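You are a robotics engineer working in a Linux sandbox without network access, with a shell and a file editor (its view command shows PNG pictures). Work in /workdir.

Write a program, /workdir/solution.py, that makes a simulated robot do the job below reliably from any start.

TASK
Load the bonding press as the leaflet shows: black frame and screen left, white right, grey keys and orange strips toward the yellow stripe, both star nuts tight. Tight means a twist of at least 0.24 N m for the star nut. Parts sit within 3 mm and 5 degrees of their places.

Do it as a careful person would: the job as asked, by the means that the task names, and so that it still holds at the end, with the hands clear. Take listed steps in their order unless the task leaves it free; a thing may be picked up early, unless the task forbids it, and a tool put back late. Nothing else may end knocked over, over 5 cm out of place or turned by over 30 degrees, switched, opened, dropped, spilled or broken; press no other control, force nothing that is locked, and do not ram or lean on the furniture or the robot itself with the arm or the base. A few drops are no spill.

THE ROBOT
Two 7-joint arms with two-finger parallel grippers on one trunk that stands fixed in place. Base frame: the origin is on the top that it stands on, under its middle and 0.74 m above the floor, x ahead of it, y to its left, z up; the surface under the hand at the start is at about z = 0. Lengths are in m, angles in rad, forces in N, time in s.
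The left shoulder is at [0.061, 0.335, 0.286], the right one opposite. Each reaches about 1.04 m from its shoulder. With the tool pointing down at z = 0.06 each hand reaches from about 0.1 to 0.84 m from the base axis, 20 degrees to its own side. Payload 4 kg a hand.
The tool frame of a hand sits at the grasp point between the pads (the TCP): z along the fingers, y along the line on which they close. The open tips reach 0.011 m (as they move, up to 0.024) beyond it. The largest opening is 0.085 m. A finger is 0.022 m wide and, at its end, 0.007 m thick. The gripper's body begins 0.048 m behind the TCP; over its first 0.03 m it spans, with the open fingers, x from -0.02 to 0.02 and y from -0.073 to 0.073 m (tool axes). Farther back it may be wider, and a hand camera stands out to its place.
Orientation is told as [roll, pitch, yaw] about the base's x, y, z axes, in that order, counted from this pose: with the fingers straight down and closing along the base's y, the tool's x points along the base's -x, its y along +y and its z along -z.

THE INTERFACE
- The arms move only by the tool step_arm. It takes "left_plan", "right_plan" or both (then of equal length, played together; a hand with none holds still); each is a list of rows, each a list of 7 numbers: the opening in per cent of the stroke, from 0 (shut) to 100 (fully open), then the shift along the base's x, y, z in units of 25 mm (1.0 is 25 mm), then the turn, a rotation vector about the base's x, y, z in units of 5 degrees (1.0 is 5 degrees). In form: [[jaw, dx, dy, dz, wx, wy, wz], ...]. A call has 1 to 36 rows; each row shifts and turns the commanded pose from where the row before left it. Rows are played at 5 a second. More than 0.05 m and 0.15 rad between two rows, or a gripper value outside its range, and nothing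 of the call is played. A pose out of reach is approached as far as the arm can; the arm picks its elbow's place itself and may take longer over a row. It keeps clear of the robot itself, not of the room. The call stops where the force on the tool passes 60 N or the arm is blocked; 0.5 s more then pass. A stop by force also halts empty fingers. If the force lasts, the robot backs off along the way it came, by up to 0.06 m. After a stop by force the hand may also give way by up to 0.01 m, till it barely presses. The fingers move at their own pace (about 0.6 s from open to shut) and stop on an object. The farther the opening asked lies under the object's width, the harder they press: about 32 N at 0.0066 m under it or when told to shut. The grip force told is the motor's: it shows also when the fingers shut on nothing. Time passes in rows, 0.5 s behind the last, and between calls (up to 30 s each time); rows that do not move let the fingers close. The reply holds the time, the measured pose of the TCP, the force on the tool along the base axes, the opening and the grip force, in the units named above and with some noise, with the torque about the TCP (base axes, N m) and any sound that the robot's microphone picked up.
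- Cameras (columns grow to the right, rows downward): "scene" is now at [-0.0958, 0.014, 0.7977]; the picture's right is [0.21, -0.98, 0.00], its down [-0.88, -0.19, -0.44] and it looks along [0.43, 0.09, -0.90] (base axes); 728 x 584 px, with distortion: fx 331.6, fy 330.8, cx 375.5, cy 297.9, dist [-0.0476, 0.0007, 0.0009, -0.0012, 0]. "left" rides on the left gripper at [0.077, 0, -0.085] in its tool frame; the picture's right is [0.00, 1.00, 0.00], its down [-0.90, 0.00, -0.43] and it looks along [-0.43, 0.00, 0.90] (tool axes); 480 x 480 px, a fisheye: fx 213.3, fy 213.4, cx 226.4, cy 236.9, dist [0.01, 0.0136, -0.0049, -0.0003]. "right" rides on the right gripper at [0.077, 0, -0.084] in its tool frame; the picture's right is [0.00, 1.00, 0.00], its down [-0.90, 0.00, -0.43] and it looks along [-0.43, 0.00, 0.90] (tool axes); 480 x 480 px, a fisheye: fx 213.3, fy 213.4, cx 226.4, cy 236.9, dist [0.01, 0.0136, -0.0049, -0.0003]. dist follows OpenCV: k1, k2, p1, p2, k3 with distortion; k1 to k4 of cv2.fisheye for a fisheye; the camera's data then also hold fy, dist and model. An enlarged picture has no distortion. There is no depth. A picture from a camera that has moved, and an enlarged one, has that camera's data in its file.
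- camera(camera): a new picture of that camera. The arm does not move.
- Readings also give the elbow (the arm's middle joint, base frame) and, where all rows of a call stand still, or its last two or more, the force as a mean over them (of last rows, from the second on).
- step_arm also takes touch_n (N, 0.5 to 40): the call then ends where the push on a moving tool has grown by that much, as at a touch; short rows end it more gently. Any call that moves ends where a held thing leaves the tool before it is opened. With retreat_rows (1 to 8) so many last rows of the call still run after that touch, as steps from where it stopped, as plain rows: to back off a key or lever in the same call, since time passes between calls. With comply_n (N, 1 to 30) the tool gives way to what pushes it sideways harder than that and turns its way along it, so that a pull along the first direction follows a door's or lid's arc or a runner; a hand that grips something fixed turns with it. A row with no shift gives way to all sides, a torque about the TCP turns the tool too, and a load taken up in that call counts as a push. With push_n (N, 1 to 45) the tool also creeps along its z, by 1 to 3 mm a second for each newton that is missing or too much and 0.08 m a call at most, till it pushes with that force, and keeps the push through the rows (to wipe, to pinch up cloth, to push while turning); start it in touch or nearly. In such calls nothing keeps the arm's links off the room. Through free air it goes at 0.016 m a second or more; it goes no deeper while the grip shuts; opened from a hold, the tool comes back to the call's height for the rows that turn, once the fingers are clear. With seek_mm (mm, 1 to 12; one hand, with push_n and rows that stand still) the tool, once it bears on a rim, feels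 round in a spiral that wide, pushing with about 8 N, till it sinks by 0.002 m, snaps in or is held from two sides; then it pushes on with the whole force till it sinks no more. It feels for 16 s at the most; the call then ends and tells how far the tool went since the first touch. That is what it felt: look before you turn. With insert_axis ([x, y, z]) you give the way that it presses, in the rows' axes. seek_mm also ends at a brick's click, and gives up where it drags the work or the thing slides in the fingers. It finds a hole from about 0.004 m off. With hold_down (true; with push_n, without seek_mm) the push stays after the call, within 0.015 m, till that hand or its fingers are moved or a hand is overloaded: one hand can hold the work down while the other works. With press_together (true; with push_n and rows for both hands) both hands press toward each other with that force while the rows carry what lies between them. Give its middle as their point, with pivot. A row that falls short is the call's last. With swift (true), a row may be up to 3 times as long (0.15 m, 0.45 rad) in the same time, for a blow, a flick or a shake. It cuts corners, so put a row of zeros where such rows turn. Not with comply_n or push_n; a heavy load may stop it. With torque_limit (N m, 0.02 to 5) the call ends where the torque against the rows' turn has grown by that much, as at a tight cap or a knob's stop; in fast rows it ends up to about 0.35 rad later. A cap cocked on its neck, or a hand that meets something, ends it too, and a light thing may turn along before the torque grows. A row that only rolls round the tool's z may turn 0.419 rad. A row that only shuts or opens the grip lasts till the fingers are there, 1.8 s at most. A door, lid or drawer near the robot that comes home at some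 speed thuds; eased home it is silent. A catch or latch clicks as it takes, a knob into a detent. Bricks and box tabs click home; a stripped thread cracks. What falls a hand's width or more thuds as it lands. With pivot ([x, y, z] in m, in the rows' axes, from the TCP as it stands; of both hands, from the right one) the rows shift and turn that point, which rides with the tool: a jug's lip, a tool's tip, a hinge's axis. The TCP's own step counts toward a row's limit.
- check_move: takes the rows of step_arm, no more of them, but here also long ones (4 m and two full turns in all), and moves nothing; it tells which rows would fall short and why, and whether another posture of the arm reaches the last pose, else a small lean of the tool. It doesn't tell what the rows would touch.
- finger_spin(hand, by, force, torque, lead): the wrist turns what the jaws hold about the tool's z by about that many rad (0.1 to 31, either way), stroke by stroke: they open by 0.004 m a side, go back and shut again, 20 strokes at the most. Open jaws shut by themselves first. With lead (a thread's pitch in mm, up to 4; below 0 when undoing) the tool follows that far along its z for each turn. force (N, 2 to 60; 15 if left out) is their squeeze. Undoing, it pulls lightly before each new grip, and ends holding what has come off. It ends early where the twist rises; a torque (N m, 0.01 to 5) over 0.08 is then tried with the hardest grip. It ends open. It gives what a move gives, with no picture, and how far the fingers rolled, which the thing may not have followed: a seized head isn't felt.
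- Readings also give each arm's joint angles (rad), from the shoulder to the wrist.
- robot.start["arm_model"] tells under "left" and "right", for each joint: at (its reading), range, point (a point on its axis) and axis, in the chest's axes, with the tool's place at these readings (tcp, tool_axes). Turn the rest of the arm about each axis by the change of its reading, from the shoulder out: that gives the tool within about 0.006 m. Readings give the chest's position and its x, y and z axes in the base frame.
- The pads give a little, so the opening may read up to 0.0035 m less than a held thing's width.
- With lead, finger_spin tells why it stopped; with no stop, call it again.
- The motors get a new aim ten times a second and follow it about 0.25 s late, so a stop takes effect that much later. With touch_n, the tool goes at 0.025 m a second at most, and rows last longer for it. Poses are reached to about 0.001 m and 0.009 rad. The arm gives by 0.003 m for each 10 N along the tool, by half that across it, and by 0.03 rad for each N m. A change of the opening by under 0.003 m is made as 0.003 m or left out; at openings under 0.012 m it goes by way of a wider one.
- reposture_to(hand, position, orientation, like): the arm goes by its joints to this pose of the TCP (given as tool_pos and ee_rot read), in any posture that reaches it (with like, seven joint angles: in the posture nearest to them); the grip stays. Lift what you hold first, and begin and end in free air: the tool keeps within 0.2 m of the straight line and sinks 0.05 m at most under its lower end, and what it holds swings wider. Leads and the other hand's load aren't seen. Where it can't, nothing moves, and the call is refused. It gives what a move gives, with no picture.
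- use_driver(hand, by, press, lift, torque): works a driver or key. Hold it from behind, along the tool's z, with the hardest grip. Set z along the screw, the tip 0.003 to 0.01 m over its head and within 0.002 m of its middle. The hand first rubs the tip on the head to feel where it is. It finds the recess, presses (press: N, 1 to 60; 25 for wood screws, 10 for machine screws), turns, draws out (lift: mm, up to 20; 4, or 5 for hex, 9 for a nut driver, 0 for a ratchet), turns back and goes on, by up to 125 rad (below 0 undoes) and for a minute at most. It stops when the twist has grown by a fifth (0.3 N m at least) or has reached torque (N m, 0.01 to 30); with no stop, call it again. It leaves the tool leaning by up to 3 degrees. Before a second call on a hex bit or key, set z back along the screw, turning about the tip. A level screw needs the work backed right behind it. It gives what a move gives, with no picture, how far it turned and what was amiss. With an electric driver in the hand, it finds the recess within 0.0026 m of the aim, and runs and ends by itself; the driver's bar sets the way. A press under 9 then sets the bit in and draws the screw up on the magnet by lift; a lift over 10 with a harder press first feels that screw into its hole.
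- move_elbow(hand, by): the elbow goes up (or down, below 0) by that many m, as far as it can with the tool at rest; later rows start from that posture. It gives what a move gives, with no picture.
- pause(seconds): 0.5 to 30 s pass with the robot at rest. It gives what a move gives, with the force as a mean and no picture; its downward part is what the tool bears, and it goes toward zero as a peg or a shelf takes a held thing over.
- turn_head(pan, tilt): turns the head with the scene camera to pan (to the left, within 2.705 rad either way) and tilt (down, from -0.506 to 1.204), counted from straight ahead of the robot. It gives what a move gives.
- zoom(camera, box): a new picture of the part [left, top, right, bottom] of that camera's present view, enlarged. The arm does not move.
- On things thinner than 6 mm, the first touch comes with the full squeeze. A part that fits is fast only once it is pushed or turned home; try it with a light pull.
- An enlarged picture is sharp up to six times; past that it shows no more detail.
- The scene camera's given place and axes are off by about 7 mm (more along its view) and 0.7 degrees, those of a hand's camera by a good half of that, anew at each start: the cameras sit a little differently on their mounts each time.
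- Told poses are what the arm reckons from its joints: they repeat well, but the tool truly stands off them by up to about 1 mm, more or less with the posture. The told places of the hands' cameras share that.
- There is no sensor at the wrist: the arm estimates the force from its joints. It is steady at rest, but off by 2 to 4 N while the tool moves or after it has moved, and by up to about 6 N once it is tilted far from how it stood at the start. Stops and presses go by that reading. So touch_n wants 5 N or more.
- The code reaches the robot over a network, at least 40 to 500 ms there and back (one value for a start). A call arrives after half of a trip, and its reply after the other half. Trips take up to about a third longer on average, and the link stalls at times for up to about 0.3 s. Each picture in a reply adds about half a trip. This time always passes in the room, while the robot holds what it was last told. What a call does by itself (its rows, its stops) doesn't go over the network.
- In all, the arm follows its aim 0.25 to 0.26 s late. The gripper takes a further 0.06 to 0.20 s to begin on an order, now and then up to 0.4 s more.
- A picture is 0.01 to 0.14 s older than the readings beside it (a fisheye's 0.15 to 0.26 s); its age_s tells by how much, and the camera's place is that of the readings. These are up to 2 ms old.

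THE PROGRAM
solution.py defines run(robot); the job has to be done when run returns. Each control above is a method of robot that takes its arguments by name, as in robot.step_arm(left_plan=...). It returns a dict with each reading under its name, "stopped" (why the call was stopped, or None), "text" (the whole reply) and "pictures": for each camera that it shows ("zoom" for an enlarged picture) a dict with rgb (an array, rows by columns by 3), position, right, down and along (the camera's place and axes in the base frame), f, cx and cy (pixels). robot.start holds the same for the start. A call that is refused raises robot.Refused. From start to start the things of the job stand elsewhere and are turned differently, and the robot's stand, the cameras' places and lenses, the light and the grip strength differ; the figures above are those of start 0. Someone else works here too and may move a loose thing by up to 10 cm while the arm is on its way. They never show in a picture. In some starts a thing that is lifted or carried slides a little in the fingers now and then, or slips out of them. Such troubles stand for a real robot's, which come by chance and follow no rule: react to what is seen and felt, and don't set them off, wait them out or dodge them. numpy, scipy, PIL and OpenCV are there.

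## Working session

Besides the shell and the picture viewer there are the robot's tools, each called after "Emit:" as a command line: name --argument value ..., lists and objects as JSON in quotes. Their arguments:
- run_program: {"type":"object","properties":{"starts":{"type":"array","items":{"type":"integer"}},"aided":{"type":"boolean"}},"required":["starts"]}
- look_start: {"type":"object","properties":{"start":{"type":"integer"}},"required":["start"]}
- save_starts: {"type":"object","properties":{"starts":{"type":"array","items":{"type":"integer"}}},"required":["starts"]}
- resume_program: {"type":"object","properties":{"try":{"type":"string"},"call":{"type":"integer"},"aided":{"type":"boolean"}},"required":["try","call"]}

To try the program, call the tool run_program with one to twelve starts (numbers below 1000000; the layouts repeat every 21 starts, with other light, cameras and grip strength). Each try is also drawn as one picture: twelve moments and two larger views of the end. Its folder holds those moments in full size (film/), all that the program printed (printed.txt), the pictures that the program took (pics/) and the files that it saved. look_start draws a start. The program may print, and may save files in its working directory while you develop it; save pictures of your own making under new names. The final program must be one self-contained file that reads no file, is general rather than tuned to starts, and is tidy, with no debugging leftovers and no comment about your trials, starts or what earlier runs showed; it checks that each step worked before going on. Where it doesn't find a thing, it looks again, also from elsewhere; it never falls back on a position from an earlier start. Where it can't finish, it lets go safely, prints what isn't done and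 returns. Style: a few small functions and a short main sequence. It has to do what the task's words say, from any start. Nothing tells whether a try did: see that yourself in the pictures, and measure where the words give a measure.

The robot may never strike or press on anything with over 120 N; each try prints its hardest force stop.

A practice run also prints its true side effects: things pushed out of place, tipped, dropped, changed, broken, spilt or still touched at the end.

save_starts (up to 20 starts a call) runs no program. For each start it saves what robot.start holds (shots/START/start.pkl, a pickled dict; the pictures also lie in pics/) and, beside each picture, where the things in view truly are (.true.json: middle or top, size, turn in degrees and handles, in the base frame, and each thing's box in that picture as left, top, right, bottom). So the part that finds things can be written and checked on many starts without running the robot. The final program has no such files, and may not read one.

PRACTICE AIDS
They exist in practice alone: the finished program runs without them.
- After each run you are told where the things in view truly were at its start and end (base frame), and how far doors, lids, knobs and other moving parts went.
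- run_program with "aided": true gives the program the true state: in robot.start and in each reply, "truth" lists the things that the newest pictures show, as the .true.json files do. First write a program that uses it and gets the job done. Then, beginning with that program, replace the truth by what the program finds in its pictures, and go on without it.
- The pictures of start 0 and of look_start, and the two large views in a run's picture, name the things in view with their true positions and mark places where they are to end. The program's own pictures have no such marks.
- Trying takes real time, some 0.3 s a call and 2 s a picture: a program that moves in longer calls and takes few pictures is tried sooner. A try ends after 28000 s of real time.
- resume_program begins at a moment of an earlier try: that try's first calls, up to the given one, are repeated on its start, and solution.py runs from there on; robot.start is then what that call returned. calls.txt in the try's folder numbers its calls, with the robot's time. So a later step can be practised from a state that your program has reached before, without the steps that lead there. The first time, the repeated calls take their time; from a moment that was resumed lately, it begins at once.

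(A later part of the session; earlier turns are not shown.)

```bash
cd /workdir && cat src/e_job.py
```

```text
# ---------------------------------------------------------------- the bench

BENCH = (20, 520, -780, 780)            # where parts may lie
TOP = (pose(), (-200, 900, -900, 900, -50, -3))
CARTONS = (252, 460, -700, 700, 0, 106) # room left for what stands behind the press
LEAFLET = (0, 200, -240, 240, 0, 300)
STUDS = [(-8, 8, y - 8, y + 8, 0, 87) for y in (POST, -POST)]
REST = (-66, 66, -46, 46, 0, 8)         # the piece of a ribbed rest that lies under a part


class GiveUp(Exception):
    pass


@dataclass(eq=False)
class Part:
    kind: Kind
    T: np.ndarray
    match: float = 1            # how well it matched when it was found
    side: int = None            # once it sits in the press: 1 left, -1 right, 0 across
    offset: np.ndarray = None   # and its pose in the press's frame


@dataclass
class Plan:
    cost: float
    arm: Arm = None
    grip: np.ndarray = None     # the tool's pose in the part's frame
    place: np.ndarray = None    # where the part goes, in the press's frame
    manner: str = "carry"       # or "drag" under the fingertips, or "right" where it lies


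class Bench:
    """The two arms and what they have seen."""

    def __init__(self, robot):
        self.robot, self.arms = robot, [Arm(robot, "left"), Arm(robot, "right")]
        self.press, self.parts, self.vacant, self.rests = pose(260), [], [], []
        self.head = pose()      # takes the head camera from its told pose to its true one
        self.fixed = [(pose(x, y, 0, yaw), (-47, 47, -19, 19, 0, top)) for yaw in (0, 45, 90, 135)
                      for x, y, top in [(0, 0, 800), *((*arm.shoulder[:2], 340) for arm in self.arms)]]

    def loose(self, kind):
        return [part for part in self.parts if part.kind.name == kind.name and part.side is None]

    def seated(self, *kinds):
        return [part for part in self.parts if part.kind in kinds and part.side is not None]

    def solids(self, but=None):
        return [box for part in self.parts if part is not but for box in solid(part.kind, part.T)]

    def ground(self):
        """The solids on which a fallen part may lie."""
        seated = [box for part in self.parts if part.side is not None for box in solid(part.kind, part.T)]
        return [TOP, solid(PRESS, self.press)[0], *self.rests, *seated]

    def obstacles(self, but):
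        return [*self.solids(but), *solid(PRESS, self.press), *self.rests, (self.press, CARTONS)]

    def leaflet(self):
        return [(self.press @ pose(185, pitch=27), LEAFLET)]

    def park(self, arm):
        rest = pose(320, self.press[1, 3] + arm.sign * 490, 250, 180) @ DOWN
        return arm.at(rest) or arm.travel(rest, 180)

    def use(self, arm):
        """Parks the other arm, or both."""
        for other in self.arms:
            if other is not arm and not (self.park(other) or self.park(other)):
                raise GiveUp(f"the {other.name} arm can't get out of the way")


# ---------------------------------------------------------------- finding things

def level(T, z=None):
    x, y, height, yaw, _, _ = unpose(T)
    return pose(x, y, height if z is None else z, yaw)


def square(T, half):
    """The area around a pose."""
    return np.repeat(T[:2, 3], 2) + [-half, half, -half, half]


def first_good(fitter, T, shifts):
    """Fits from the expected pose and, while that doesn't match well, from the shifted ones."""
    best = fitter(T)
    for shift in shifts:
        if best[1] > .72:
            break
        other = fitter(T @ pose(*shift))
        best = other if other[1] > best[1] + .08 else best
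    return best


def settle(view, kind, T, rise=1.5, thorough=True):
    """Fits a thing that lies near T, most likely level."""
    def fitter(T):
        flat = fit([view], kind, level(T), (10, 10, rise, 8, .15, .15))
        tilted = fit([view], kind, T, (10, 10, 5, 8, 6, 6)) if flat[1] < .85 else flat
        return tilted if tilted[1] > 1.15 * flat[1] else flat

    turn = np.degrees(8 / kind.hull[:, 0].max())
    shifts = [(x, y, 0, yaw) for x, y, yaw in itertools.product((0, 7, -7), (0, 7, -7), (0, turn, -turn))]
    shifts += [(0, 0, z, 0, pitch, roll) for z, pitch, roll in itertools.product((0, -8, 8), (0, 9, -9), (0, 12, -12))]
    return first_good(fitter, T, shifts[1:] if thorough else [])


def tumbled(kind, T):
    """Poses in which a thing that shows at T may lie after a fall."""
    middle = .6 * kind.hull[:, 2].max()
    return [T @ pose(z=middle + 3, yaw=yaw, roll=tilt) @ pose(z=-middle, yaw=spin) for tilt, spin in kind.tumbles
            for yaw in range(0, 360, 180 if kind is BAR else 30)]


def readings(view, look, T, heights, rise):
    """What a thing that was spotted at T may be: at that height or another along the ray, or tumbled."""
    ray, kind = (T - view.T)[:3, 3], look.plain
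    others = [pose(*ray * (z - T[2, 3]) / ray[2]) @ T for z in heights if abs(z - T[2, 3]) > 6]
    if look is kind:
        fits = [settle(view, look, start, rise, start is T) for start in [T, *others]]
        fits += [fit([view], look, start, (10, 10, 5, 10, 6, 6)) for start in tumbled(look, T) if others]
    else:
        starts = [spot(view, look, square(start, 15), start[2, 3], 1)[0] for start in [T, *others]]
        fits = [settle(view, look, start @ pose(yaw=yaw), rise, False) for start in starts for yaw in (0, kind.turn / 2)]
    return [Part(kind, T, match - .06 * (look is not kind)) for T, match in fits if -ray @ T[:3, 2] > .3 * norm(ray)]


def detect(bench, arm, wide, kind, area=BENCH, want=1, fallen=False):
    """Things of a kind, not known so far, in the picture of a hand's camera, or of the head's if
    arm is None. Each one that is spotted is confirmed in an enlargement."""
    def new(T):
        ray = (T - wide.T)[:3, 3]
        alike = [part.T for part in bench.parts + found if part.kind.name == kind.name]
        return (all(norm(np.cross(ray, (other - wide.T)[:3, 3])) > 25 * norm(ray) for other in alike)
                and (kind.store or not bench.rests or gap(solid(kind, T), bench.ground()) > (-7 if fallen else -4)))

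    def confirm(T):
        points = surround(kind, T, 12)
        close = arm.view(zoom=points) if arm else View(enlarge(bench.robot, "scene", wide, points), wide.T)
        close.solids, size = [], np.ptp(close.project(points), axis=0).max()
        parts = [part for look in looks if size > (40 if look is look.plain else 160)
                 for part in readings(close, look, T, heights, rise) if new(part.T)]
        rivals = [fit([close], part.kind, part.T)[1] - .15 for part in bench.parts
                  if part.kind.noun == kind.noun and apart(part.T, T) < 40]
        parts = [part for part in parts if part.match > max([.62, *rivals])]
        return sorted(parts, key=lambda part: part.T[2, 3] / 600 - part.match)[:1]

    found, tried, rise, heights, looks = [], [], 3 if arm else 10, [kind.store], [kind]
    if fallen:
        heights, looks = (0, 6, 14, 30, 45, 65), kind.looks + (UPTURNED_NUT.looks if kind is NUT else [])
    for look in (look for look in looks if not found):
        guesses = [fit([wide], look, T, (30, 30, rise, 15, .3, .3)) for z in heights for T in spot(wide, look, area, z, 5)]
        tries = len(tried) + want + 3
        for T, match in sorted(guesses, key=lambda guess: -guess[1]):
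            uv = wide.project(apply(T, [[0, 0, 10], [kind.hull[:, 0].max() * (kind.turn > 60), 0, 10]]))
            fresh = all(norm(uv - other) > 6 for other in tried)
            if match > .3 and len(found) < want and len(tried) < tries and fresh and new(T):
                tried.append(uv)
                found += confirm(T)
    return found


def overview(bench, arm):
    if arm:
        return arm.view()
    picture = bench.robot.camera(camera="scene")["pictures"]["scene"]
    return View(picture, bench.head @ told_camera(picture))


def find_press(bench):
    for pan in (0, .4, -.4):
        bench.robot.turn_head(pan=pan, tilt=1.1)
        for press in detect(bench, None, overview(bench, None), PRESS, (150, 420, -400, 400)):
            return press.T
    raise GiveUp("the press wasn't found")


def press_sights(bench, arm):
    """Pictures of the press from three sides, each with the tool's pose and where the press's edges show."""
    bench.use(arm)
    sights, middle = [], bench.press[:2, 3]
    bearing = np.degrees(np.arctan2(*(middle - arm.shoulder[:2])[::-1]))
    for swivel in (90, 180, 270, 135, 225):
        if len(sights) < 3 and arm.travel(pose(*middle, 190, bearing + swivel) @ pose(x=15) @ DOWN):
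            view = arm.view()
            guesses = [T for z in (-12, -6, 0, 6, 12) for T in spot(view, PRESS, square(bench.press, 40), z, 1)]
            T, _ = max((fit([view], PRESS, T, (10, 10, 8, 3, .02, .02)) for T in guesses), key=lambda f: f[1])
            T, match = fit([view], PRESS, T, (3, 3, 3, 1, .5, .5), 2)
            if match > .72:
                sights.append((arm, view, arm.T, view.project(apply(T, PRESS.edges[::4, :3]))))
    if len(sights) < 2:
        raise GiveUp(f"the {arm.name} camera doesn't show the press")
    return sights


def calibrate(bench):
    """Finds the press's pose and the cameras' true seats on the hands."""
    def unpack(x):
        mounts = {arm: arm.mount @ pose(*shift) for arm, shift in zip(bench.arms, x[3:].reshape(2, 6))}
        return bench.press @ pose(x[0], x[1], 0, x[2]), mounts

    def misses(x):
        press, mounts = unpack(x)
        for arm, view, tool, _ in sights:
            view.T = tool @ mounts[arm]
        points = apply(press, PRESS.edges[::4, :3])
        return np.concatenate([(view.project(points) - uv).ravel() for _, view, _, uv in sights]
                              + [x[3:] / np.tile([4, 4, 4, .4, .4, .4], 2)])

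    sights = [sight for arm in bench.arms for sight in press_sights(bench, arm)]
    bench.press, mounts = unpack(least_squares(misses, np.zeros(15)).x)
    for arm in bench.arms:
        arm.mount = mounts[arm]


def lookouts(bench):
    """Brings one camera after the other to where it sees the bench. Yields its arm, or None for the head."""
    for x, aside, swivel in ((300, 250, 180), (320, 490, 180), (330, 0, 180), (250, 520, 100), (380, 300, 260)):
        for arm in bench.arms:
            bench.use(arm)
            y = bench.press[1, 3] + arm.sign * aside
            bearing = np.degrees(np.arctan2(y - arm.shoulder[1], x - arm.shoulder[0]))
            if arm.travel(pose(x, y, 230, bearing + swivel) @ DOWN):
                yield arm
        if aside == 250:
            bench.use(None)
            yield None


def survey(bench, needed):
    """Looks around until as many things of each kind are known as the list holds."""
    for arm in lookouts(bench):
        wide = overview(bench, arm)
        for kind in dict.fromkeys(needed):
            missing = needed.count(kind) - len(bench.loose(kind))
            if missing:
                bench.parts += detect(bench, arm, wide, kind, want=missing)
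                bench.rests = [(level(part.T, 0), REST) for part in bench.parts if part.kind.store]
        if len(bench.parts) == len(needed):
            return


def search(bench, kind, arm=None):
    """Looks again for a part that has left its place: around the given hand first, then from elsewhere."""
    def places():
        if arm and arm.travel(raised(arm.aim, 210 - arm.aim[2, 3])):
            yield arm, square(arm.T, 170)
        for other in lookouts(bench):
            yield other, BENCH
    for eye, area in places():
        for part in detect(bench, eye, overview(bench, eye), kind, area, fallen=True):
            bench.parts.append(part)
            return part
    for part in bench.loose(kind):
        return part
    raise GiveUp(f"the {kind.name} wasn't found")


# ---------------------------------------------------------------- choosing a grip

DETOUR = 20                             # what it costs to set a part down on the way


def leaning(kind, tilt, height):
    """The tool's pose in a part's frame with the fingertips' lower corner at that height."""
    corner = 11 * np.sin(np.radians(tilt))
    return pose(-corner, 0, height + abs(corner), 0, tilt) @ pose(z=tip_reach(kind.width)) @ DOWN


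def grips(kind, T, upright):
    """The tool's poses in the frame of a part that lies at T, with their costs, the plainest first."""
    height, found = max(kind.tips, -.3 - max(T[2, 3], 0)), []
    for yaw, tilt, shift in itertools.product(range(0, 360, min(kind.turn, 180)), range(-55, 56, 5), (0, -1, 1)):
        if not (upright and tilt or shift and not kind.slide):
            found.append((abs(tilt) * (.8 if kind.store else .4) + 6 * abs(shift),
                          pose(yaw=yaw) @ pose(shift * kind.slide) @ leaning(kind, tilt, height)))
    return sorted(found, key=lambda grip: grip[0])


def stance_cost(bench, arm, T, opening, solids):
    """What speaks against working at this tool pose; infinite where the arm can't."""
    room = min(arm.posture(T)[1], arm.posture(raised(T, TRAVEL - T[2, 3]))[1])
    across = arm.sign * (bench.press[1, 3] - T[1, 3])
    if room < 0 or across > 290:
        return np.inf
    hand = hand_solid(T, opening)
    forearm = norm(arm.shoulder[:2] + np.outer(np.linspace(0, 1, 20), arm.wrist(T)[:2]), axis=1).min()
    body = min(gap(hand, bench.fixed), forearm - 90)
    if body < 10:
        return np.inf
    things, leaflet = gap(hand, [*solids, TOP]), gap(hand, bench.leaflet())
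    return (12 * (1 - room) + max(across, 0) / 40 + max(40 - body, 0) / 2
            + 3 * max(1.5 - things, 0) + 20 * (things < 0) + max(-leaflet, 0) / 2)


def choose(bench, part, start, end, failed=(), limit=np.inf):
    """The best arm and grip with which to take the part from start to end, if they cost less than the limit."""
    kind, solids, best = part.kind, bench.obstacles(but=part), Plan(limit)
    for (cost, grip), arm in itertools.product(grips(kind, start, kind is NUT and end[2, 3] > PLATE), bench.arms):
        if cost >= best.cost:
            break
        cost += stance_cost(bench, arm, start @ grip, kind.width + 10, solids)
        cost += sum(4 + 8 * np.allclose(plan.grip[:3, 1], grip[:3, 1]) for plan in failed if plan.arm is arm)
        for T in [end @ pose(yaw=turn) for turn in range(0, 360, kind.turn) if cost < best.cost]:
            swing = abs(arm.posture(T @ grip)[0][6] - arm.posture(start @ grip)[0][6])
            total = cost + swing + stance_cost(bench, arm, T @ grip, kind.width + 6, solids)
            if total < best.cost:
                best = Plan(total, arm, grip, inv(bench.press) @ T)
    return best


def choose_drag(bench, part, T, limit=np.inf, aside=(0, 0)):
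    """The best arm and touch with which to slide the part to T, if they cost less than the limit."""
    solids, best = bench.obstacles(but=part), Plan(limit)
    top = max(z1 for x0, x1, y0, y1, _, z1 in part.kind.boxes if x0 < 0 < x1 and y0 < 0 < y1)
    for tilt, yaw, arm in itertools.product((0, 20, -20), range(0, 360, 30), bench.arms):
        touch = pose(*aside, top + 11 * np.sin(np.radians(abs(tilt))), yaw, tilt) @ pose(z=tip_reach(0)) @ DOWN
< truncated lines 320-407 >
    arm.opening = min(kind.width + 24, STROKE)
    if not arm.travel(raised(part.T @ plan.grip, 75)):
        return "missed"
    for clear in (kind.hull[:, 2].max() - kind.tips + 8, 0):
        if part.T[2, 3] < 4:
            part.T = level(part.T, 0)
        if not look_at(bench, arm, part):
            return "gone"
        if np.abs(unpose(inv(expected) @ part.T)).max() > 10:
            return "moved"
        if clear:
            arm.opening = kind.width + 10
            if not arm.line(raised(part.T @ plan.grip, clear), 4, touch_n=12):
                return "missed"
    return "there"


def lower(arm, goal):
    """Lowers the empty hand. Tells whether it got to the goal."""
    arm.line(raised(goal, arm.aim[2, 3] - goal[2, 3] - 2))
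    for push in (9, 14):
        if arm.T[2, 3] - goal[2, 3] > .7:
            arm.line(goal, 1.5, touch_n=push)
    return arm.T[2, 3] - goal[2, 3] < 2.5


def grasp(arm, kind, goal):
    """Tells whether the part was got between the fingers."""
    if not lower(arm, goal):
        return False
    arm.jaws(kind.width - kind.pinch)
    if arm.holds(kind):
        return True
    arm.jaws(kind.width + 10)
    return False


def drag(bench, part, plan):
    """Slides a part along under the shut fingers. Tells whether it went, level, all the way."""
    arm = plan.arm
    arm.jaws(0)
    done = lower(arm, part.T @ plan.grip)
    if done:
        arm.line(arm.aim, push_n=12)
        arm.line(pose(*(bench.press @ plan.place - part.T)[:2, 3]) @ arm.aim, 1.5, push_n=12)
        part.T = arm.T @ inv(plan.grip)
    arm.line(raised(arm.aim, 30), 5)
    return done and lean(part.T) < 8


def topple(bench, part):
    """Pushes over a part that stands on its edge: a nut onto its head, the bar away from the posts.
    Gives the arm that did it."""
    kind, top = part.kind, part.kind.hull[:, 2].max()
    middle, way = apply(part.T, [0, 0, top / 2]), part.T[:3, 2] * [1, 1, 0]
    if kind is UPTURNED_NUT or kind is BAR and way @ (middle - bench.press[:3, 3]) < 0:
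        way = -way
    part.T = pose(*middle - 30 * way + [0, 0, 6 - top])
    plan = choose_drag(bench, part, pose(*42 * way) @ part.T)
    if plan.arm:
        arm = plan.arm
        bench.use(arm)
        arm.jaws(0)
        if arm.travel(raised(part.T @ plan.grip, 40)) and lower(arm, part.T @ plan.grip):
            arm.line(pose(*42 * way) @ arm.aim, 3, touch_n=12)
        back_off(arm, kind)
    return plan.arm


def right(part, plan):
    """Turns an upturned nut over where it lies. Tells whether both strokes were made."""
    arm, spot = plan.arm, level(part.T, 0) @ pose(yaw=unpose(plan.grip @ DOWN)[3])
    for width, take, give in quarter_turns(spot):
        arm.line(raised(take, 25))
        lower(arm, take)
        arm.jaws(width - 8)
        held = arm.squeeze > 4 and abs(arm.width - width) < 6
        held = held and arm.line(raised(take, 20), 5) and arm.line(raised(give, 20))
        if held:
            arm.line(raised(give, -1), 1, touch_n=9)
        arm.jaws(48)
        arm.line(raised(arm.aim, 25), 5)
        if not held:
            return False
    part.kind, part.T = NUT, spot @ pose(yaw=30)
    return True


def in_hand(arm, kind, held):
    """Measures how the part lies in the fingers. Gives its pose in the tool's frame, and the pictures."""
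    T = arm.T @ held
    outline = surround(kind, T, 20)
    if kind is BAR:
        outline = apply(T @ pose(np.sign(held[0, 0]) * 110), corners((-40, 40, -30, 30, 0, 12)))
    views = [arm.view(zoom=outline), arm.view()]
    shifts = [(x, 0, z, 0, pitch) for x, z, pitch in itertools.product((0, 6, -6), (0, -4), (0, 6, -6, 14, -14))][1:]
    leeway = (8, .7, 1.5, 4 if kind is NUT else .7, 4, .7)
    T, match = first_good(lambda T: fit(views if kind is BAR else views[:1], kind, T, leeway), T, shifts)
    return inv(arm.T) @ T if match > .45 else held, views


def sight(bench, arm, views):
    """The press as this arm sees it from where it is now."""
    for view in views:
        view.solids = bench.solids() + hand_solid(arm.T, arm.width)
    model = PRESS_WITH_MOULDS if len(bench.seated(MOULD)) == 2 else PRESS
    T, match = fit(views, model, bench.press, (1.5, 1.5, .5, .4, .05, .05), 2.5)
    return T if match > .25 else bench.press


def spiral(arm, centre, radius):
    """Feels round the centre, inward from the radius."""
    turns = [pose(radius * t * np.cos(20 * t), radius * t * np.sin(20 * t)) for t in np.linspace(1, .15, 32)]
    arm.play([centre, *(shift @ centre for shift in turns), centre])


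def bear_down(arm, goal):
    """Lowers the tool until it bears, and feels round under a light push if that comes too soon.
    Tells whether it got down to the goal."""
    arm.line(raised(goal, -2), 1, touch_n=9)
    if arm.T[2, 3] - goal[2, 3] > 1.5:
        spiral(arm, raised(goal, arm.T[2, 3] - goal[2, 3] - 3), 2.5)
        arm.line(raised(goal, -2), 1, touch_n=9)
    return arm.T[2, 3] - goal[2, 3] < 2.5


def ferry(bench, arm, part, goal):
    """Carries the held part to the goal no higher than it takes to clear things, and round
    a post if that keeps it lower. Tells whether it got there."""
    def clear(T):
        load = solid(part.kind, T @ held) + hand_solid(T, arm.width)
        return gap(load, solids) > 12 and stance_cost(bench, arm, T, arm.width, solids) < np.inf

    def course(vias):
        stops = [raised(arm.aim, goal[2, 3] - arm.aim[2, 3]), *vias, goal]
        poses = stops[:1] + [T for a, b in zip(stops, stops[1:]) for T in arm.way(a, b)]
        needs = np.array([next((dz for dz in lifts if clear(raised(T, dz))), lifts[-1]) for T in poses])
        rows = np.arange(len(poses))
        ramp = (needs - 22 * np.maximum(abs(rows - rows[:, None]) - 1, 0)).max(axis=1)
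        return max(*needs, 0) + len(poses) / 10, [raised(T, dz) for T, dz in zip(poses, ramp)]

    held, solids = inv(arm.T) @ part.T, bench.obstacles(but=part) + bench.leaflet()
    lifts = np.linspace(40, 100, 11) - (goal @ held)[2, 3]
    start, end = (apply(inv(bench.press), T[:3, 3]) for T in (part.T, goal @ held))
    detours = [[pose(*bench.press[:3, :3] @ [x - end[0], y * np.sign(start[1]) - end[1], 0]) @ goal for y in (175, 70)]
               for x in (95, -95)]
    _, poses = min(map(course, [[], *detours]), key=lambda option: option[0])
    if not (arm.line(poses[0]) and arm.play(poses[1:])):
        return False
    return arm.line(goal) if arm.poised(poses[-1]) else arm.travel(goal, goal[2, 3] + lifts[-1])


def set_in(bench, arm, part, place):
    """Carries the held part over a place in the press's frame and lowers it until it bears.
    Tells whether it went down as far as it should."""
    kind, held = part.kind, inv(arm.T) @ part.T
    early = kind.early if place[2, 3] > PLATE else max(0, -kind.tips)
    down = ferry(bench, arm, part, raised(bench.press @ place @ inv(held), kind.entry + 22))
    for nudge in ((0, 0), (0, 0), (1, 0), (-1, 0), (0, 1), (0, -1)) if down else ():
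        for clear in (5, 2):
            if not arm.holds(kind):
                return False
            held, views = in_hand(arm, kind, held)
            part.T = arm.T @ held
            goal = sight(bench, arm, views) @ place @ pose(*nudge) @ inv(held)
            arm.line(raised(goal, kind.entry + clear), 5)
        down = arm.holds(kind) and bear_down(arm, raised(goal, early))
        if down:
            break
        arm.line(raised(goal, kind.entry + 8), 5)
    part.T = arm.T @ held
    return down and arm.holds(kind)


def back_off(arm, kind):
    arm.line(raised(arm.aim, 25), 5)
    arm.opening = min(kind.width + 24, STROKE)
    arm.line(raised(arm.aim, 35))


def carry(bench, part, plan):
    """Sets a held part down as planned, or else back where it was. Tells whether it went as planned."""
    arm, origin = plan.arm, inv(bench.press) @ part.T
    done = set_in(bench, arm, part, plan.place)
    if not done and arm.holds(part.kind) and not set_in(bench, arm, part, origin) and arm.holds(part.kind):
        arm.line(raised(arm.aim, -part.T[2, 3]), 2, touch_n=9)
    return done


# ---------------------------------------------------------------- the steps

PITCH, TWIST = 1.25, .45                # of the studs' thread in mm; in N m, to which the nuts are tightened
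SIDES = {1: "left", -1: "right", 0: "across"}
FRAMES, SCREENS = (BLACK_FRAME, WHITE_FRAME), (BLACK_SCREEN, WHITE_SCREEN)
STEPS = [(MOULD, 1), (MOULD, -1), (BLACK_FRAME, 1), (WHITE_FRAME, -1), (BLACK_SCREEN, 1), (WHITE_SCREEN, -1),
         (PAD, 1), (PAD, -1), (BLOCK, 1), (BLOCK, -1), (BAR, 0), (NUT, 1), (NUT, -1)]


def seat_of(bench, kind, side):
    """A part's place in the press's frame. A screen follows its frame."""
    if kind in SCREENS:
        return next(level(frame.offset, kind.seat) for frame in bench.seated(*FRAMES) if frame.side == side)
    return pose(0, side * (POST if kind is NUT else NEST), kind.seat, 90 * (kind is BAR))


def resists(arm, nut):
    """Turns the nut on with the hardest grip. Tells whether the fingers slid over it instead."""
    def look():
        view = arm.view(zoom=surround(NUT, nut.T, 15))
        fits = [fit([view], NUT, nut.T @ pose(yaw=yaw), (3, 3, 3, 10, .2, .2)) for yaw in range(0, 60, 12)]
        nut.T, match = max(fits, key=lambda f: f[1])
        return unpose(nut.T)[3] if match > .4 else np.nan

    arm.opening = NUT.width + 14
    arm.line(arm.aim @ pose(yaw=-arm.sign * np.degrees(arm.joints[6]) * .9))
    before = look()
    for _ in range(3):
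        arm.jaws(0)
        gripped = arm.holds(NUT)
        turned = arm.play([arm.aim @ pose(yaw=yaw) for yaw in range(2, 31, 2)])
        arm.jaws(NUT.width + 14)
        before, moved = look(), before
        if gripped and turned and abs(wrap(before - moved, 60)) < 5:
            return True
    return False


def tighten(arm, nut):
    """Runs the nut down its stud. Tells whether it is tight."""
    nut.T = level(nut.T, NUT.seat)
    for call in range(6):
        arm.take(arm.robot.finger_spin(hand=arm.name, by=31, force=15, torque=TWIST, lead=PITCH))
        if (arm.reply["stopped"] or call > 2) and resists(arm, nut):
            return True
    return False


def inspect(bench, arm, part, place):
    """Looks at a part under the hand. Gives "seated", "astray" or "gone"."""
    view = look_at(bench, arm, part)
    if not view:
        return "gone"
    turn = unpose(inv(bench.press @ place) @ part.T)[3]
    alike = part.T @ pose(yaw=wrap(turn, part.kind.turn) - turn)
    part.offset = inv(sight(bench, arm, [view, arm.view()])) @ alike
    off = unpose(inv(place) @ part.offset)
    true = part.kind is NUT or abs(off[3]) < 3 and norm(off[4:]) < 2
    return "seated" if true and norm(off[:2]) < 2 and abs(off[2]) < 2.5 else "astray"


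def near(bench, part, place):
    """Whether the part lies about where it belongs, however it is turned."""
    seat = bench.press @ place
    return apart(part.T, seat) < 4 and abs(part.T[2, 3] - seat[2, 3]) < 4 + part.kind.early and lean(part.T) < 4


def finish(bench, part, plan, place):
    """Inspects a part. A screen is rubbed into its frame with the shut fingertips."""
    arm, kind = plan.arm, part.kind
    outcome = inspect(bench, arm, part, place)
    if kind in SCREENS and outcome != "gone" and near(bench, part, place):
        touch = raised(part.T @ plan.grip @ pose(z=tip_reach(kind.width) - tip_reach(0)), 4 - kind.tips)
        arm.jaws(0)
        arm.line(raised(touch, 6))
        arm.line(raised(touch, -2.5), 1, touch_n=12)
        spiral(arm, arm.aim, 4)
        back_off(arm, kind)
        outcome = inspect(bench, arm, part, place)
    return outcome


def move(bench, part, plan, place):
    """One leg of a part's way. Gives "seated" once it is in its place, or what came of it instead."""
    arm, kind = plan.arm, part.kind
    outcome = approach(bench, part, plan)
    if outcome != "there":
        return outcome
    if plan.manner != "carry":
        done = drag(bench, part, plan) if plan.manner == "drag" else right(part, plan)
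        return "moved" if done else "missed"
    there = near(bench, part, place)
    if there and kind is not NUT and finish(bench, part, plan, place) == "seated":
        return "seated"
    if not grasp(arm, kind, part.T @ plan.grip):
        return "missed"
    on_stud = there and kind is NUT or carry(bench, part, plan) and kind is NUT and apart(plan.place, place) < 1
    held = arm.holds(kind)
    tight = on_stud and tighten(arm, part)
    arm.jaws(kind.width + 8)
    back_off(arm, kind)
    outcome = finish(bench, part, plan, place) if held else "gone"
    return "missed" if outcome == "seated" and kind is NUT and not tight else outcome


def install(bench, kind, side):
    """Brings one part to its place on the left (1) or right (-1) side of the press."""
    place = seat_of(bench, kind, side)
    part = max(bench.loose(kind) or [search(bench, kind)], key=lambda part: side * part.T[1, 3])
    failed = []
    for _ in range(16):
        if lean(part.T) > 65:
            arm = topple(bench, part)
            bench.parts.remove(part)
            part = search(bench, kind, arm)
            continue
        plan, before = route(bench, part, place, failed), part.T
        outcome = move(bench, part, plan, place)
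        if outcome == "seated":
            part.side, part.T = side, bench.press @ place
            return
        if outcome == "gone":
            bench.parts.remove(part)
            part = search(bench, kind, plan.arm)
        if outcome == "missed" or outcome == "gone" and apart(part.T, before) < 12:
            failed.append(plan)
    raise GiveUp(f"the {kind.name} can't be brought to its place")


def prepare(bench):
    for arm in bench.arms:
        arm.line(pose(min(arm.T[0, 3], 400), arm.T[1, 3], 340) @ DOWN)
        arm.reposture(pose(320, arm.sign * 420, 300, 180) @ DOWN)
    seen = find_press(bench)
    bench.press = level(seen, 0)
    calibrate(bench)
    bench.head = bench.press @ inv(seen)
    survey(bench, [kind for kind, _ in STEPS])
    bench.vacant = ([level(part.T, 0) for part in bench.parts if part.kind in (MOULD, BLOCK)]
                    + [bench.press @ pose(135, y, 0, 90) for y in (-90, 0, 90)])


def withdraw(bench):
    """Sets down whatever is still held and takes both hands away."""
    for arm in bench.arms:
        if arm.squeeze > 4 and arm.width > 10:
            arm.line(raised(arm.aim, 20 - arm.aim[2, 3]), 2, touch_n=9)
            arm.jaws(arm.width + 10)
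    for arm in bench.arms:
        bench.park(arm)


def run(robot):
    bench, todo = Bench(robot), list(STEPS)
    try:
        prepare(bench)
        while todo:
            install(bench, *todo[0])
            todo.pop(0)
        print("The press is loaded and both nuts are tight.")
    except (GiveUp, robot.Refused) as reason:
        print(f"Stopped: {reason}. Not done:", ", ".join(f"{kind.name} ({SIDES[side]})" for kind, side in todo))
    withdraw(bench)
```

```bash
cd /workdir && sed -n 315,412p src/e_job.py
```

```text
    """The best arm and touch with which to slide the part to T, if they cost less than the limit."""
    solids, best = bench.obstacles(but=part), Plan(limit)
    top = max(z1 for x0, x1, y0, y1, _, z1 in part.kind.boxes if x0 < 0 < x1 and y0 < 0 < y1)
    for tilt, yaw, arm in itertools.product((0, 20, -20), range(0, 360, 30), bench.arms):
        touch = pose(*aside, top + 11 * np.sin(np.radians(abs(tilt))), yaw, tilt) @ pose(z=tip_reach(0)) @ DOWN
        cost = abs(tilt) * .4
        for end in (part.T, T):
            cost += stance_cost(bench, arm, end @ touch, 0, solids) / 2 if cost < best.cost else 0
        if cost < best.cost:
            best = Plan(cost, arm, touch, inv(bench.press) @ T, "drag")
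    return best


def choose_levelling(bench, part, sense):
    """A slide of a leaning part onto (1) or off (-1) the thing that it leans on."""
    way = sense * np.r_[-part.T[:2, 2], 0] / norm(part.T[:2, 2])
    return choose_drag(bench, part, pose(*35 * way) @ part.T, aside=10 * way @ part.T[:3, :2])


def quarter_turns(T):
    """The two strokes that right a nut lying on its head at T, by way of its rim. Gives for each
    the width that is gripped, first the hub's and then the star's, and the tool's poses before and after."""
    star = [T @ pose(z=z, pitch=pitch) for z, pitch in ((6.1, 180), (17, 90), (13.5, 0))]
    for width, tips, before, after in zip((17.5, 38), ((-8, 0, 20.2), (-4.2, 0, 12.8)), star, star[1:]):
        take = T @ pose(*tips, 0, 45) @ pose(z=tip_reach(width)) @ DOWN
        yield width, take, after @ inv(before) @ take


def choose_righting(bench, part, T, limit):
    """The best arm and direction with which to right an upturned nut at T, if they cost less than the limit."""
    solids, best = bench.obstacles(but=part), Plan(limit)
    for yaw, arm in itertools.product(range(30, 360, 60), bench.arms if T[2, 3] < 5 else ()):
        spot = level(T, 0) @ pose(yaw=yaw)
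        (_, take, _), (_, _, give) = quarter_turns(spot)
        stances = [take, spot @ pose(z=35) @ DOWN, give]
        cost = sum(stance_cost(bench, arm, stance, 48, solids) for stance in stances) / 2
        if cost < best.cost and np.ptp([arm.posture(stance)[0][6] for stance in stances]) < 2.5:
            best = Plan(cost, arm, inv(level(T, 0)) @ take, inv(bench.press) @ spot, "right")
    return best


def route(bench, part, place, failed):
    """The next leg of a part's way: to its place, or to a spot where it can be gripped better."""
    def last_leg(T, failed=(), limit=np.inf):
        if kind is UPTURNED_NUT:
            return choose_righting(bench, part, T, limit)
        return choose(bench, part, T, seat, failed, limit)

    kind, solids, seat = part.kind, bench.obstacles(but=part), bench.press @ place
    if len(failed) in (2, 5) and lean(part.T) > 8 and kind.name != "nut":
        slide = choose_levelling(bench, part, 1 if len(failed) == 2 else -1)
        if slide.arm:
            return slide
    best = last_leg(part.T, failed)
    least = best.cost
    spots = [seat @ pose(yaw=180)] if kind in FRAMES else []
    spots += [T for T in bench.vacant if gap(solid(kind, T), solids) > 20 and apart(part.T, seat) > 4]
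    spots = [(T, False) for T in spots if apart(T, part.T) > 30]
    if kind.name != "nut" and part.T[2, 3] < 5:
        shifted = [pose(yaw=yaw) @ pose(25, yaw=-yaw) @ part.T for yaw in range(0, 360, 45)]
        spots += [(T, True) for T in shifted if gap(solid(kind, T), solids) > 8]
    for T, drag in spots:
        onward = last_leg(T, limit=least - DETOUR)
        if onward.arm:
            limit = least - DETOUR - onward.cost
            leg = choose_drag(bench, part, T, limit) if drag else choose(bench, part, part.T, T, failed, limit)
            if leg.arm:
                best, least = leg, DETOUR + leg.cost + onward.cost
    if not best.arm:
        raise GiveUp(f"no arm reaches the {kind.name}")
    return best


# ---------------------------------------------------------------- taking and setting down

def look_at(bench, arm, part):
    """Measures a part where it should be. Gives the picture, or None if the part isn't there."""
    kind = part.kind
    walls = [box for mould in bench.seated(MOULD) for box in solid(MOULD, mould.T)[1:]]
    view = arm.view([(bench.press, box) for box in STUDS]) if kind is BAR else arm.view(walls, surround(kind, part.T, 20))
    for look in kind.looks:
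        T, match = settle(view, look, part.T)
        if match > (.5 if look is kind else .62):
            part.T = T
            return view
    return None


def approach(bench, part, plan):
    """Brings the fingertips just over the part. Gives "there", "missed", or "moved" or "gone"
    if the part wasn't where expected."""
    arm, kind, expected = plan.arm, part.kind, part.T
    bench.use(arm)
    arm.opening = min(kind.width + 24, STROKE)
    if not arm.travel(raised(part.T @ plan.grip, 75)):
        return "missed"
    for clear in (kind.hull[:, 2].max() - kind.tips + 8, 0):
        if part.T[2, 3] < 4:
```

```bash
cd /workdir && cat dev.py x_tq.py x_tight.py x_resume.py x_cfg.py; ls runs | tail -30
```

```text
# ---- development logging (not part of the final program)
import pickle as _pk, time as _tm, traceback as _tb, sys as _sys
np.set_printoptions(precision=2, suppress=True, linewidth=200)
_L = {"pics": [], "fits": []}
_now = [0.0, 0]
class _Proxy:
    def __init__(s, r): s._r = r; s.start = r.start; s.Refused = r.Refused
    def __getattr__(s, n):
        f = getattr(s._r, n)
        def call(**kw):
            try: r = f(**kw)
            except s._r.Refused as e:
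                print("   REFUSED", n, e); raise
            _now[1] += 1
            _now[0] = r.get("time_s", _now[0])
            if n == "finger_spin":
                h = kw["hand"]; print("   SPIN", _now, r.get("fingers rolled"), r.get("strokes"), r[h + "_tool_pos"], r[h + "_joint angles"], r[h + "_torque"], r["stopped"])
            elif r.get("stopped") and "as much as was asked" not in r["stopped"]: print("   STOP", _now, n, r["stopped"][:230])
            elif r.get("stopped"):
                h = "left" if "left_plan" in kw else "right"; print("      touch", _now, kw.get("touch_n"), r["stopped"][:18], "of", len(kw[h + "_plan"]), "z", r[h + "_tool_pos"][2], r[h + "_wrist_force"], _sys._getframe(3).f_code.co_name)
            _last[0] = r
            if r.get("truth") and n in ("camera", "zoom"): _truth[0] = r["truth"]
            for k in r:
                if "sound" in k or "heard" in k: print("   SOUND", _now, n, k, r[k])
                
            return r
        return call
_truth = [[]]
def _true(kind, T):
    w = kind.name.split()
    c = [t for t in _truth[0] if all(x in t["name"] for x in w) and "rest" not in t["name"] and "leaflet" not in t["name"]]
    if not c: return "truth ?"
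    t = min(c, key=lambda t: norm(np.array(t["centre"]) * 1000 - T[:3, 3]))
    return f"truth {np.rint(np.array(t['centre']) * 1000).astype(int)} {t['yaw']} t{t['tilt']}"
_KEYS = set(); _last = [None]
_fit0 = fit
def fit(views, kind, start, leeway=FLAT, reach=5):
    T, q = _fit0(views, kind, start, leeway, reach)
    for v in views:
        if not hasattr(v, "idx"):
            v.idx = len(_L["pics"])
            _L["pics"].append(dict(lens={**v.lens, "rgb": cv2.imencode(".jpg", v.lens["rgb"], [1, 96, cv2.IMWRITE_JPEG_SAMPLING_FACTOR, cv2.IMWRITE_JPEG_SAMPLING_FACTOR_444])[1]}, T=v.T, solids=v.solids, call=_now[1]))
    f = _sys._getframe(1); who = []
    while f and len(who) < 4: who.append(f.f_code.co_name); f = f.f_back
    _L["fits"].append(dict(v=[v.idx for v in views], kind=("upturned nut" if kind in UPTURNED_NUT.looks else kind.name) + " faint" * (kind.contrast == .06), start=start, leeway=leeway, reach=reach, T=T, q=q, who=who, call=_now[1]))
    return T, q
def _show(x):
    if isinstance(x, np.ndarray) and x.shape == (4, 4): return str(unpose(x))
    if isinstance(x, Plan): return f"<{x.arm.name} cost {x.cost:.0f} grip {unpose(x.grip @ DOWN)} to {unpose(x.place)[:4]}{'' if x.manner == 'carry' else ' ' + x.manner.upper()}>"
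    if isinstance(x, Part): return f"<{'UP' * (x.kind is UPTURNED_NUT)}{x.kind.name} {unpose(x.T)}>"
    if isinstance(x, (Kind, Arm)): return x.name
    if isinstance(x, (list, tuple)): return "[" + ", ".join(map(_show, x)) + "]"
    if isinstance(x, View): return "view"
    return str(x)
def _trace(name, args=(), q=False):
    f = globals().get(name)
    if f is None: return
    def g(*a, **k):
        n = len(_L["fits"])
        r = f(*a, **k)
        qs = " q=%.2f/%d #%d" % (max(x["q"] for x in _L["fits"][n:]), len(_L["fits"]) - n, _L["fits"][-1]["v"][0]) if q and len(_L["fits"]) > n else ""
        if name == "inspect": qs += " " + _true(a[2].kind, a[2].T) + ("" if a[2].offset is None else " lies " + _show(inv(a[3]) @ a[2].offset))
        if name == "look_at": qs += " " + _true(a[2].kind, a[2].T)
        if name == "resists": qs += " " + _true(NUT, a[1].T) + " " + str([round(float(unpose(f["T"])[3] % 60), 1) for f in _L["fits"][n:] if f["q"] > .55])
        if name == "bear_down": qs += " short %.1f" % (a[0].T[2, 3] - a[1][2, 3])
        if not (name == "detect" and not r): print(f" [{_now[1]}] {name}", *[_show(a[i]) for i in args], "->", _show(r) + qs)
        return r
    globals()[name] = g
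for _n, _a, _q in [("detect", (1, 3), 1), ("route", (1,), 0), ("look_at", (2,), 1), ("approach", (), 0), ("grasp", (), 0), ("drag", (), 0), ("topple", (1,), 0), ("right", (), 0), ("in_hand", (), 1), ("sight", (), 1), ("set_in", (), 0), ("search", (1,), 0), ("inspect", (), 0), ("bear_down", (), 0), ("resists", (), 1)]: _trace(_n, _a, _q)
_cal0 = calibrate
def calibrate(bench):
    ms = [a.mount for a in bench.arms]; _cal0(bench); print("calibrated", *[unpose(inv(m) @ a.mount).round(1) for m, a in zip(ms, bench.arms)], unpose(bench.press)[[0, 1, 3]], [round(float(f["q"]), 2) for f in _L["fits"] if f["reach"] == 2])
_jaws0 = Arm.jaws
def _jaws(s, o):
    tq = s.reply[s.name + "_torque"][2]; _jaws0(s, o); print(f"      jaws {o:.0f}: width {s.width:.1f} squeeze {s.squeeze:.1f} z {s.T[2,3]:.1f} F", s.reply[s.name + "_wrist_force"], "tq before", tq)
Arm.jaws = _jaws
_L["states"] = {}
_inst0 = install
def install(bench, kind, side):
    _L["states"][_now[1]] = dict(step=STEPS.index((kind, side)), press=bench.press, mounts=[a.mount for a in bench.arms], aims=[a.aim for a in bench.arms], openings=[a.opening for a in bench.arms],
        parts=[{**vars(p), "kind": p.kind.name} for p in bench.parts], start={k: bench.robot.start[k] for k in ("arm_model", "pictures")},
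        extra={k: v for k, v in vars(bench).items() if k not in ("robot", "arms", "press", "parts", "fixed")})
    print("==", kind.name, side, "at call", _now)
    _inst0(bench, kind, side)
def _restore(robot, run, call):
    import glob
    st = _pk.load(open(glob.glob(f"/workdir/runs/{run}*/log.pkl")[0], "rb"))["states"][call]
    robot.start = {**robot.start, **st["start"]}
    _now[1] = call
    bench = Bench(robot); kinds = {k.name: k for k, _ in STEPS}
    bench.press = st["press"]; bench.parts = [Part(**{**p, "kind": kinds[p["kind"]]}) for p in st["parts"]]
    vars(bench).update(st["extra"])
    for a, m, aim, o in zip(bench.arms, st["mounts"], st["aims"], st["openings"]): a.mount, a.aim, a.opening = m, aim, o
    return bench, st["step"]
_B = []
_prep0 = prepare
def prepare(bench):
    _B.append(bench); _prep0(bench)
def _after(robot): pass
_run0 = run
def run(robot):
    t = _tm.time(); _KEYS.update(robot.start)
    robot = _Proxy(robot)
    try: _run0(robot); _after(robot)
    except Exception: print("CRASH", _tb.format_exc())
    _pk.dump(_L, open("log.pkl", "wb"))
    print("END", _now, "real %.0f s" % (_tm.time() - t), "cpu %.0f" % _tm.process_time())
    print("\n" * 1500)
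def _run0(robot):
    def nut():
        r = robot.camera(camera="right")
        return [t["yaw"] for t in r["truth"] if t["name"] == "star nut"]
    def go(jaw, deg, n, **k):
        r = robot.step_arm(right_plan=[[jaw, 0, 0, 0, 0, 0, deg / 5]] * n, **k)
        print(f"jaw {jaw} deg {deg}x{n} {k} yaw {np.degrees(r['right_ee_rot'][2]):.1f} j7 {r['right_joint angles'][6]} tq {r['right_torque']} w {r['right_grip_width']} f {r['right_gripper_force']} nut {nut()} | {r['stopped']}")
    print(nut())
    go(60, -3, 10, torque_limit=.2); go(60, 3, 10, torque_limit=.2); go(60, -3, 10, torque_limit=.1); go(60, 3, 10, torque_limit=.1)
    go(0, 0, 4)
    for tq in (.2, .3, .4, .5, .6, .7, .8):
        go(0, -1, 20, torque_limit=tq)
        go(60, 0, 3); go(60, 2, 2); go(0, 0, 4)
    for i in range(12):
        go(0, 1, 3, torque_limit=.25)
    for i in range(14):
        go(0, -1, 3, torque_limit=.25)
    for tq in (.3, .4, .5, .6):
        go(60, 0, 3); go(0, 0, 4)
        go(0, -1, 20, torque_limit=tq)
def _after(robot):
    bench = _B[0]
    for part in bench.seated(NUT):
        r = robot.camera(camera="scene")
        print([t for t in r.get("truth", []) if "nut" in str(t)][:2] if isinstance(r.get("truth"), list) else str(r.get("truth"))[:1500])
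        side, part.side = part.side, None
        plan = choose(bench, part, inv(bench.press) @ part.T, [0]); arm = plan.arm
        print(pick(bench, part, plan)); arm.jaws(0)
        for way, n in ((1, 8), (-1, 22)):
            for i in range(n):
                arm.play([arm.aim @ pose(yaw=way * 1.5)] * 3)
                print("  twist", way, "yaw %.2f" % np.degrees(arm.reply[arm.name + "_ee_rot"][2]), arm.reply[arm.name + "_torque"], "w %.1f" % arm.width)
                if abs(arm.reply[arm.name + "_torque"][2]) > .7: break
        let_go(arm, NUT); look_at(bench, arm, part); part.side = side
_search0 = search
def search(bench, kind, arm=None):
    if arm: arm.view(); print("   LIES", kind.name, _true(kind, arm.T))
    return _search0(bench, kind, arm)
def _run0(robot):
    RESUME = CASES[min(CASES, key=lambda t: abs(t - robot.start["time_s"]))]; print(RESUME, robot.start["time_s"])
    bench, step = _restore(robot, *RESUME[:2])
    for a in bench.arms:
        if len(RESUME) > 2: a.aim, a.opening = a.T, a.width
    try:
        if len(RESUME) > 2:
            kind, side = STEPS[step]
            bench.parts.remove(max(bench.loose(kind), key=lambda part: side * part.T[1, 3])); search(bench, kind, bench.arms[RESUME[2]])
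        for kind, side in STEPS[step:step + 1]: install(bench, kind, side)
        print("The step is done")
    except GiveUp as e: print("Stopped", e)
    withdraw(bench)
CASES = {1293.8: ("027_start2", 815, 0), 1034.7: ("027_start8", 743, 0), 1177.1: ("027_start5", 777, 0), 1086.4: ("027_start12", 774, 1),
         1249.1: ("027_start11", 768, 0), 1119.0: ("027_start3", 688, 1), 
1171.7: ("027_start14", 694, 0)}
027_start0
027_start11
027_start12
027_start13
027_start14
027_start2
027_start3
027_start5
027_start6
027_start8
028_start2
029_start11
030_start11
031_start14
032_start5
033_start12
034_start5
035_start3
036_start21
036_start22
036_start24
036_start25
036_start28
036_start30
036_start31
036_start36
036_start37
036_start38
036_start39
036_start40
```

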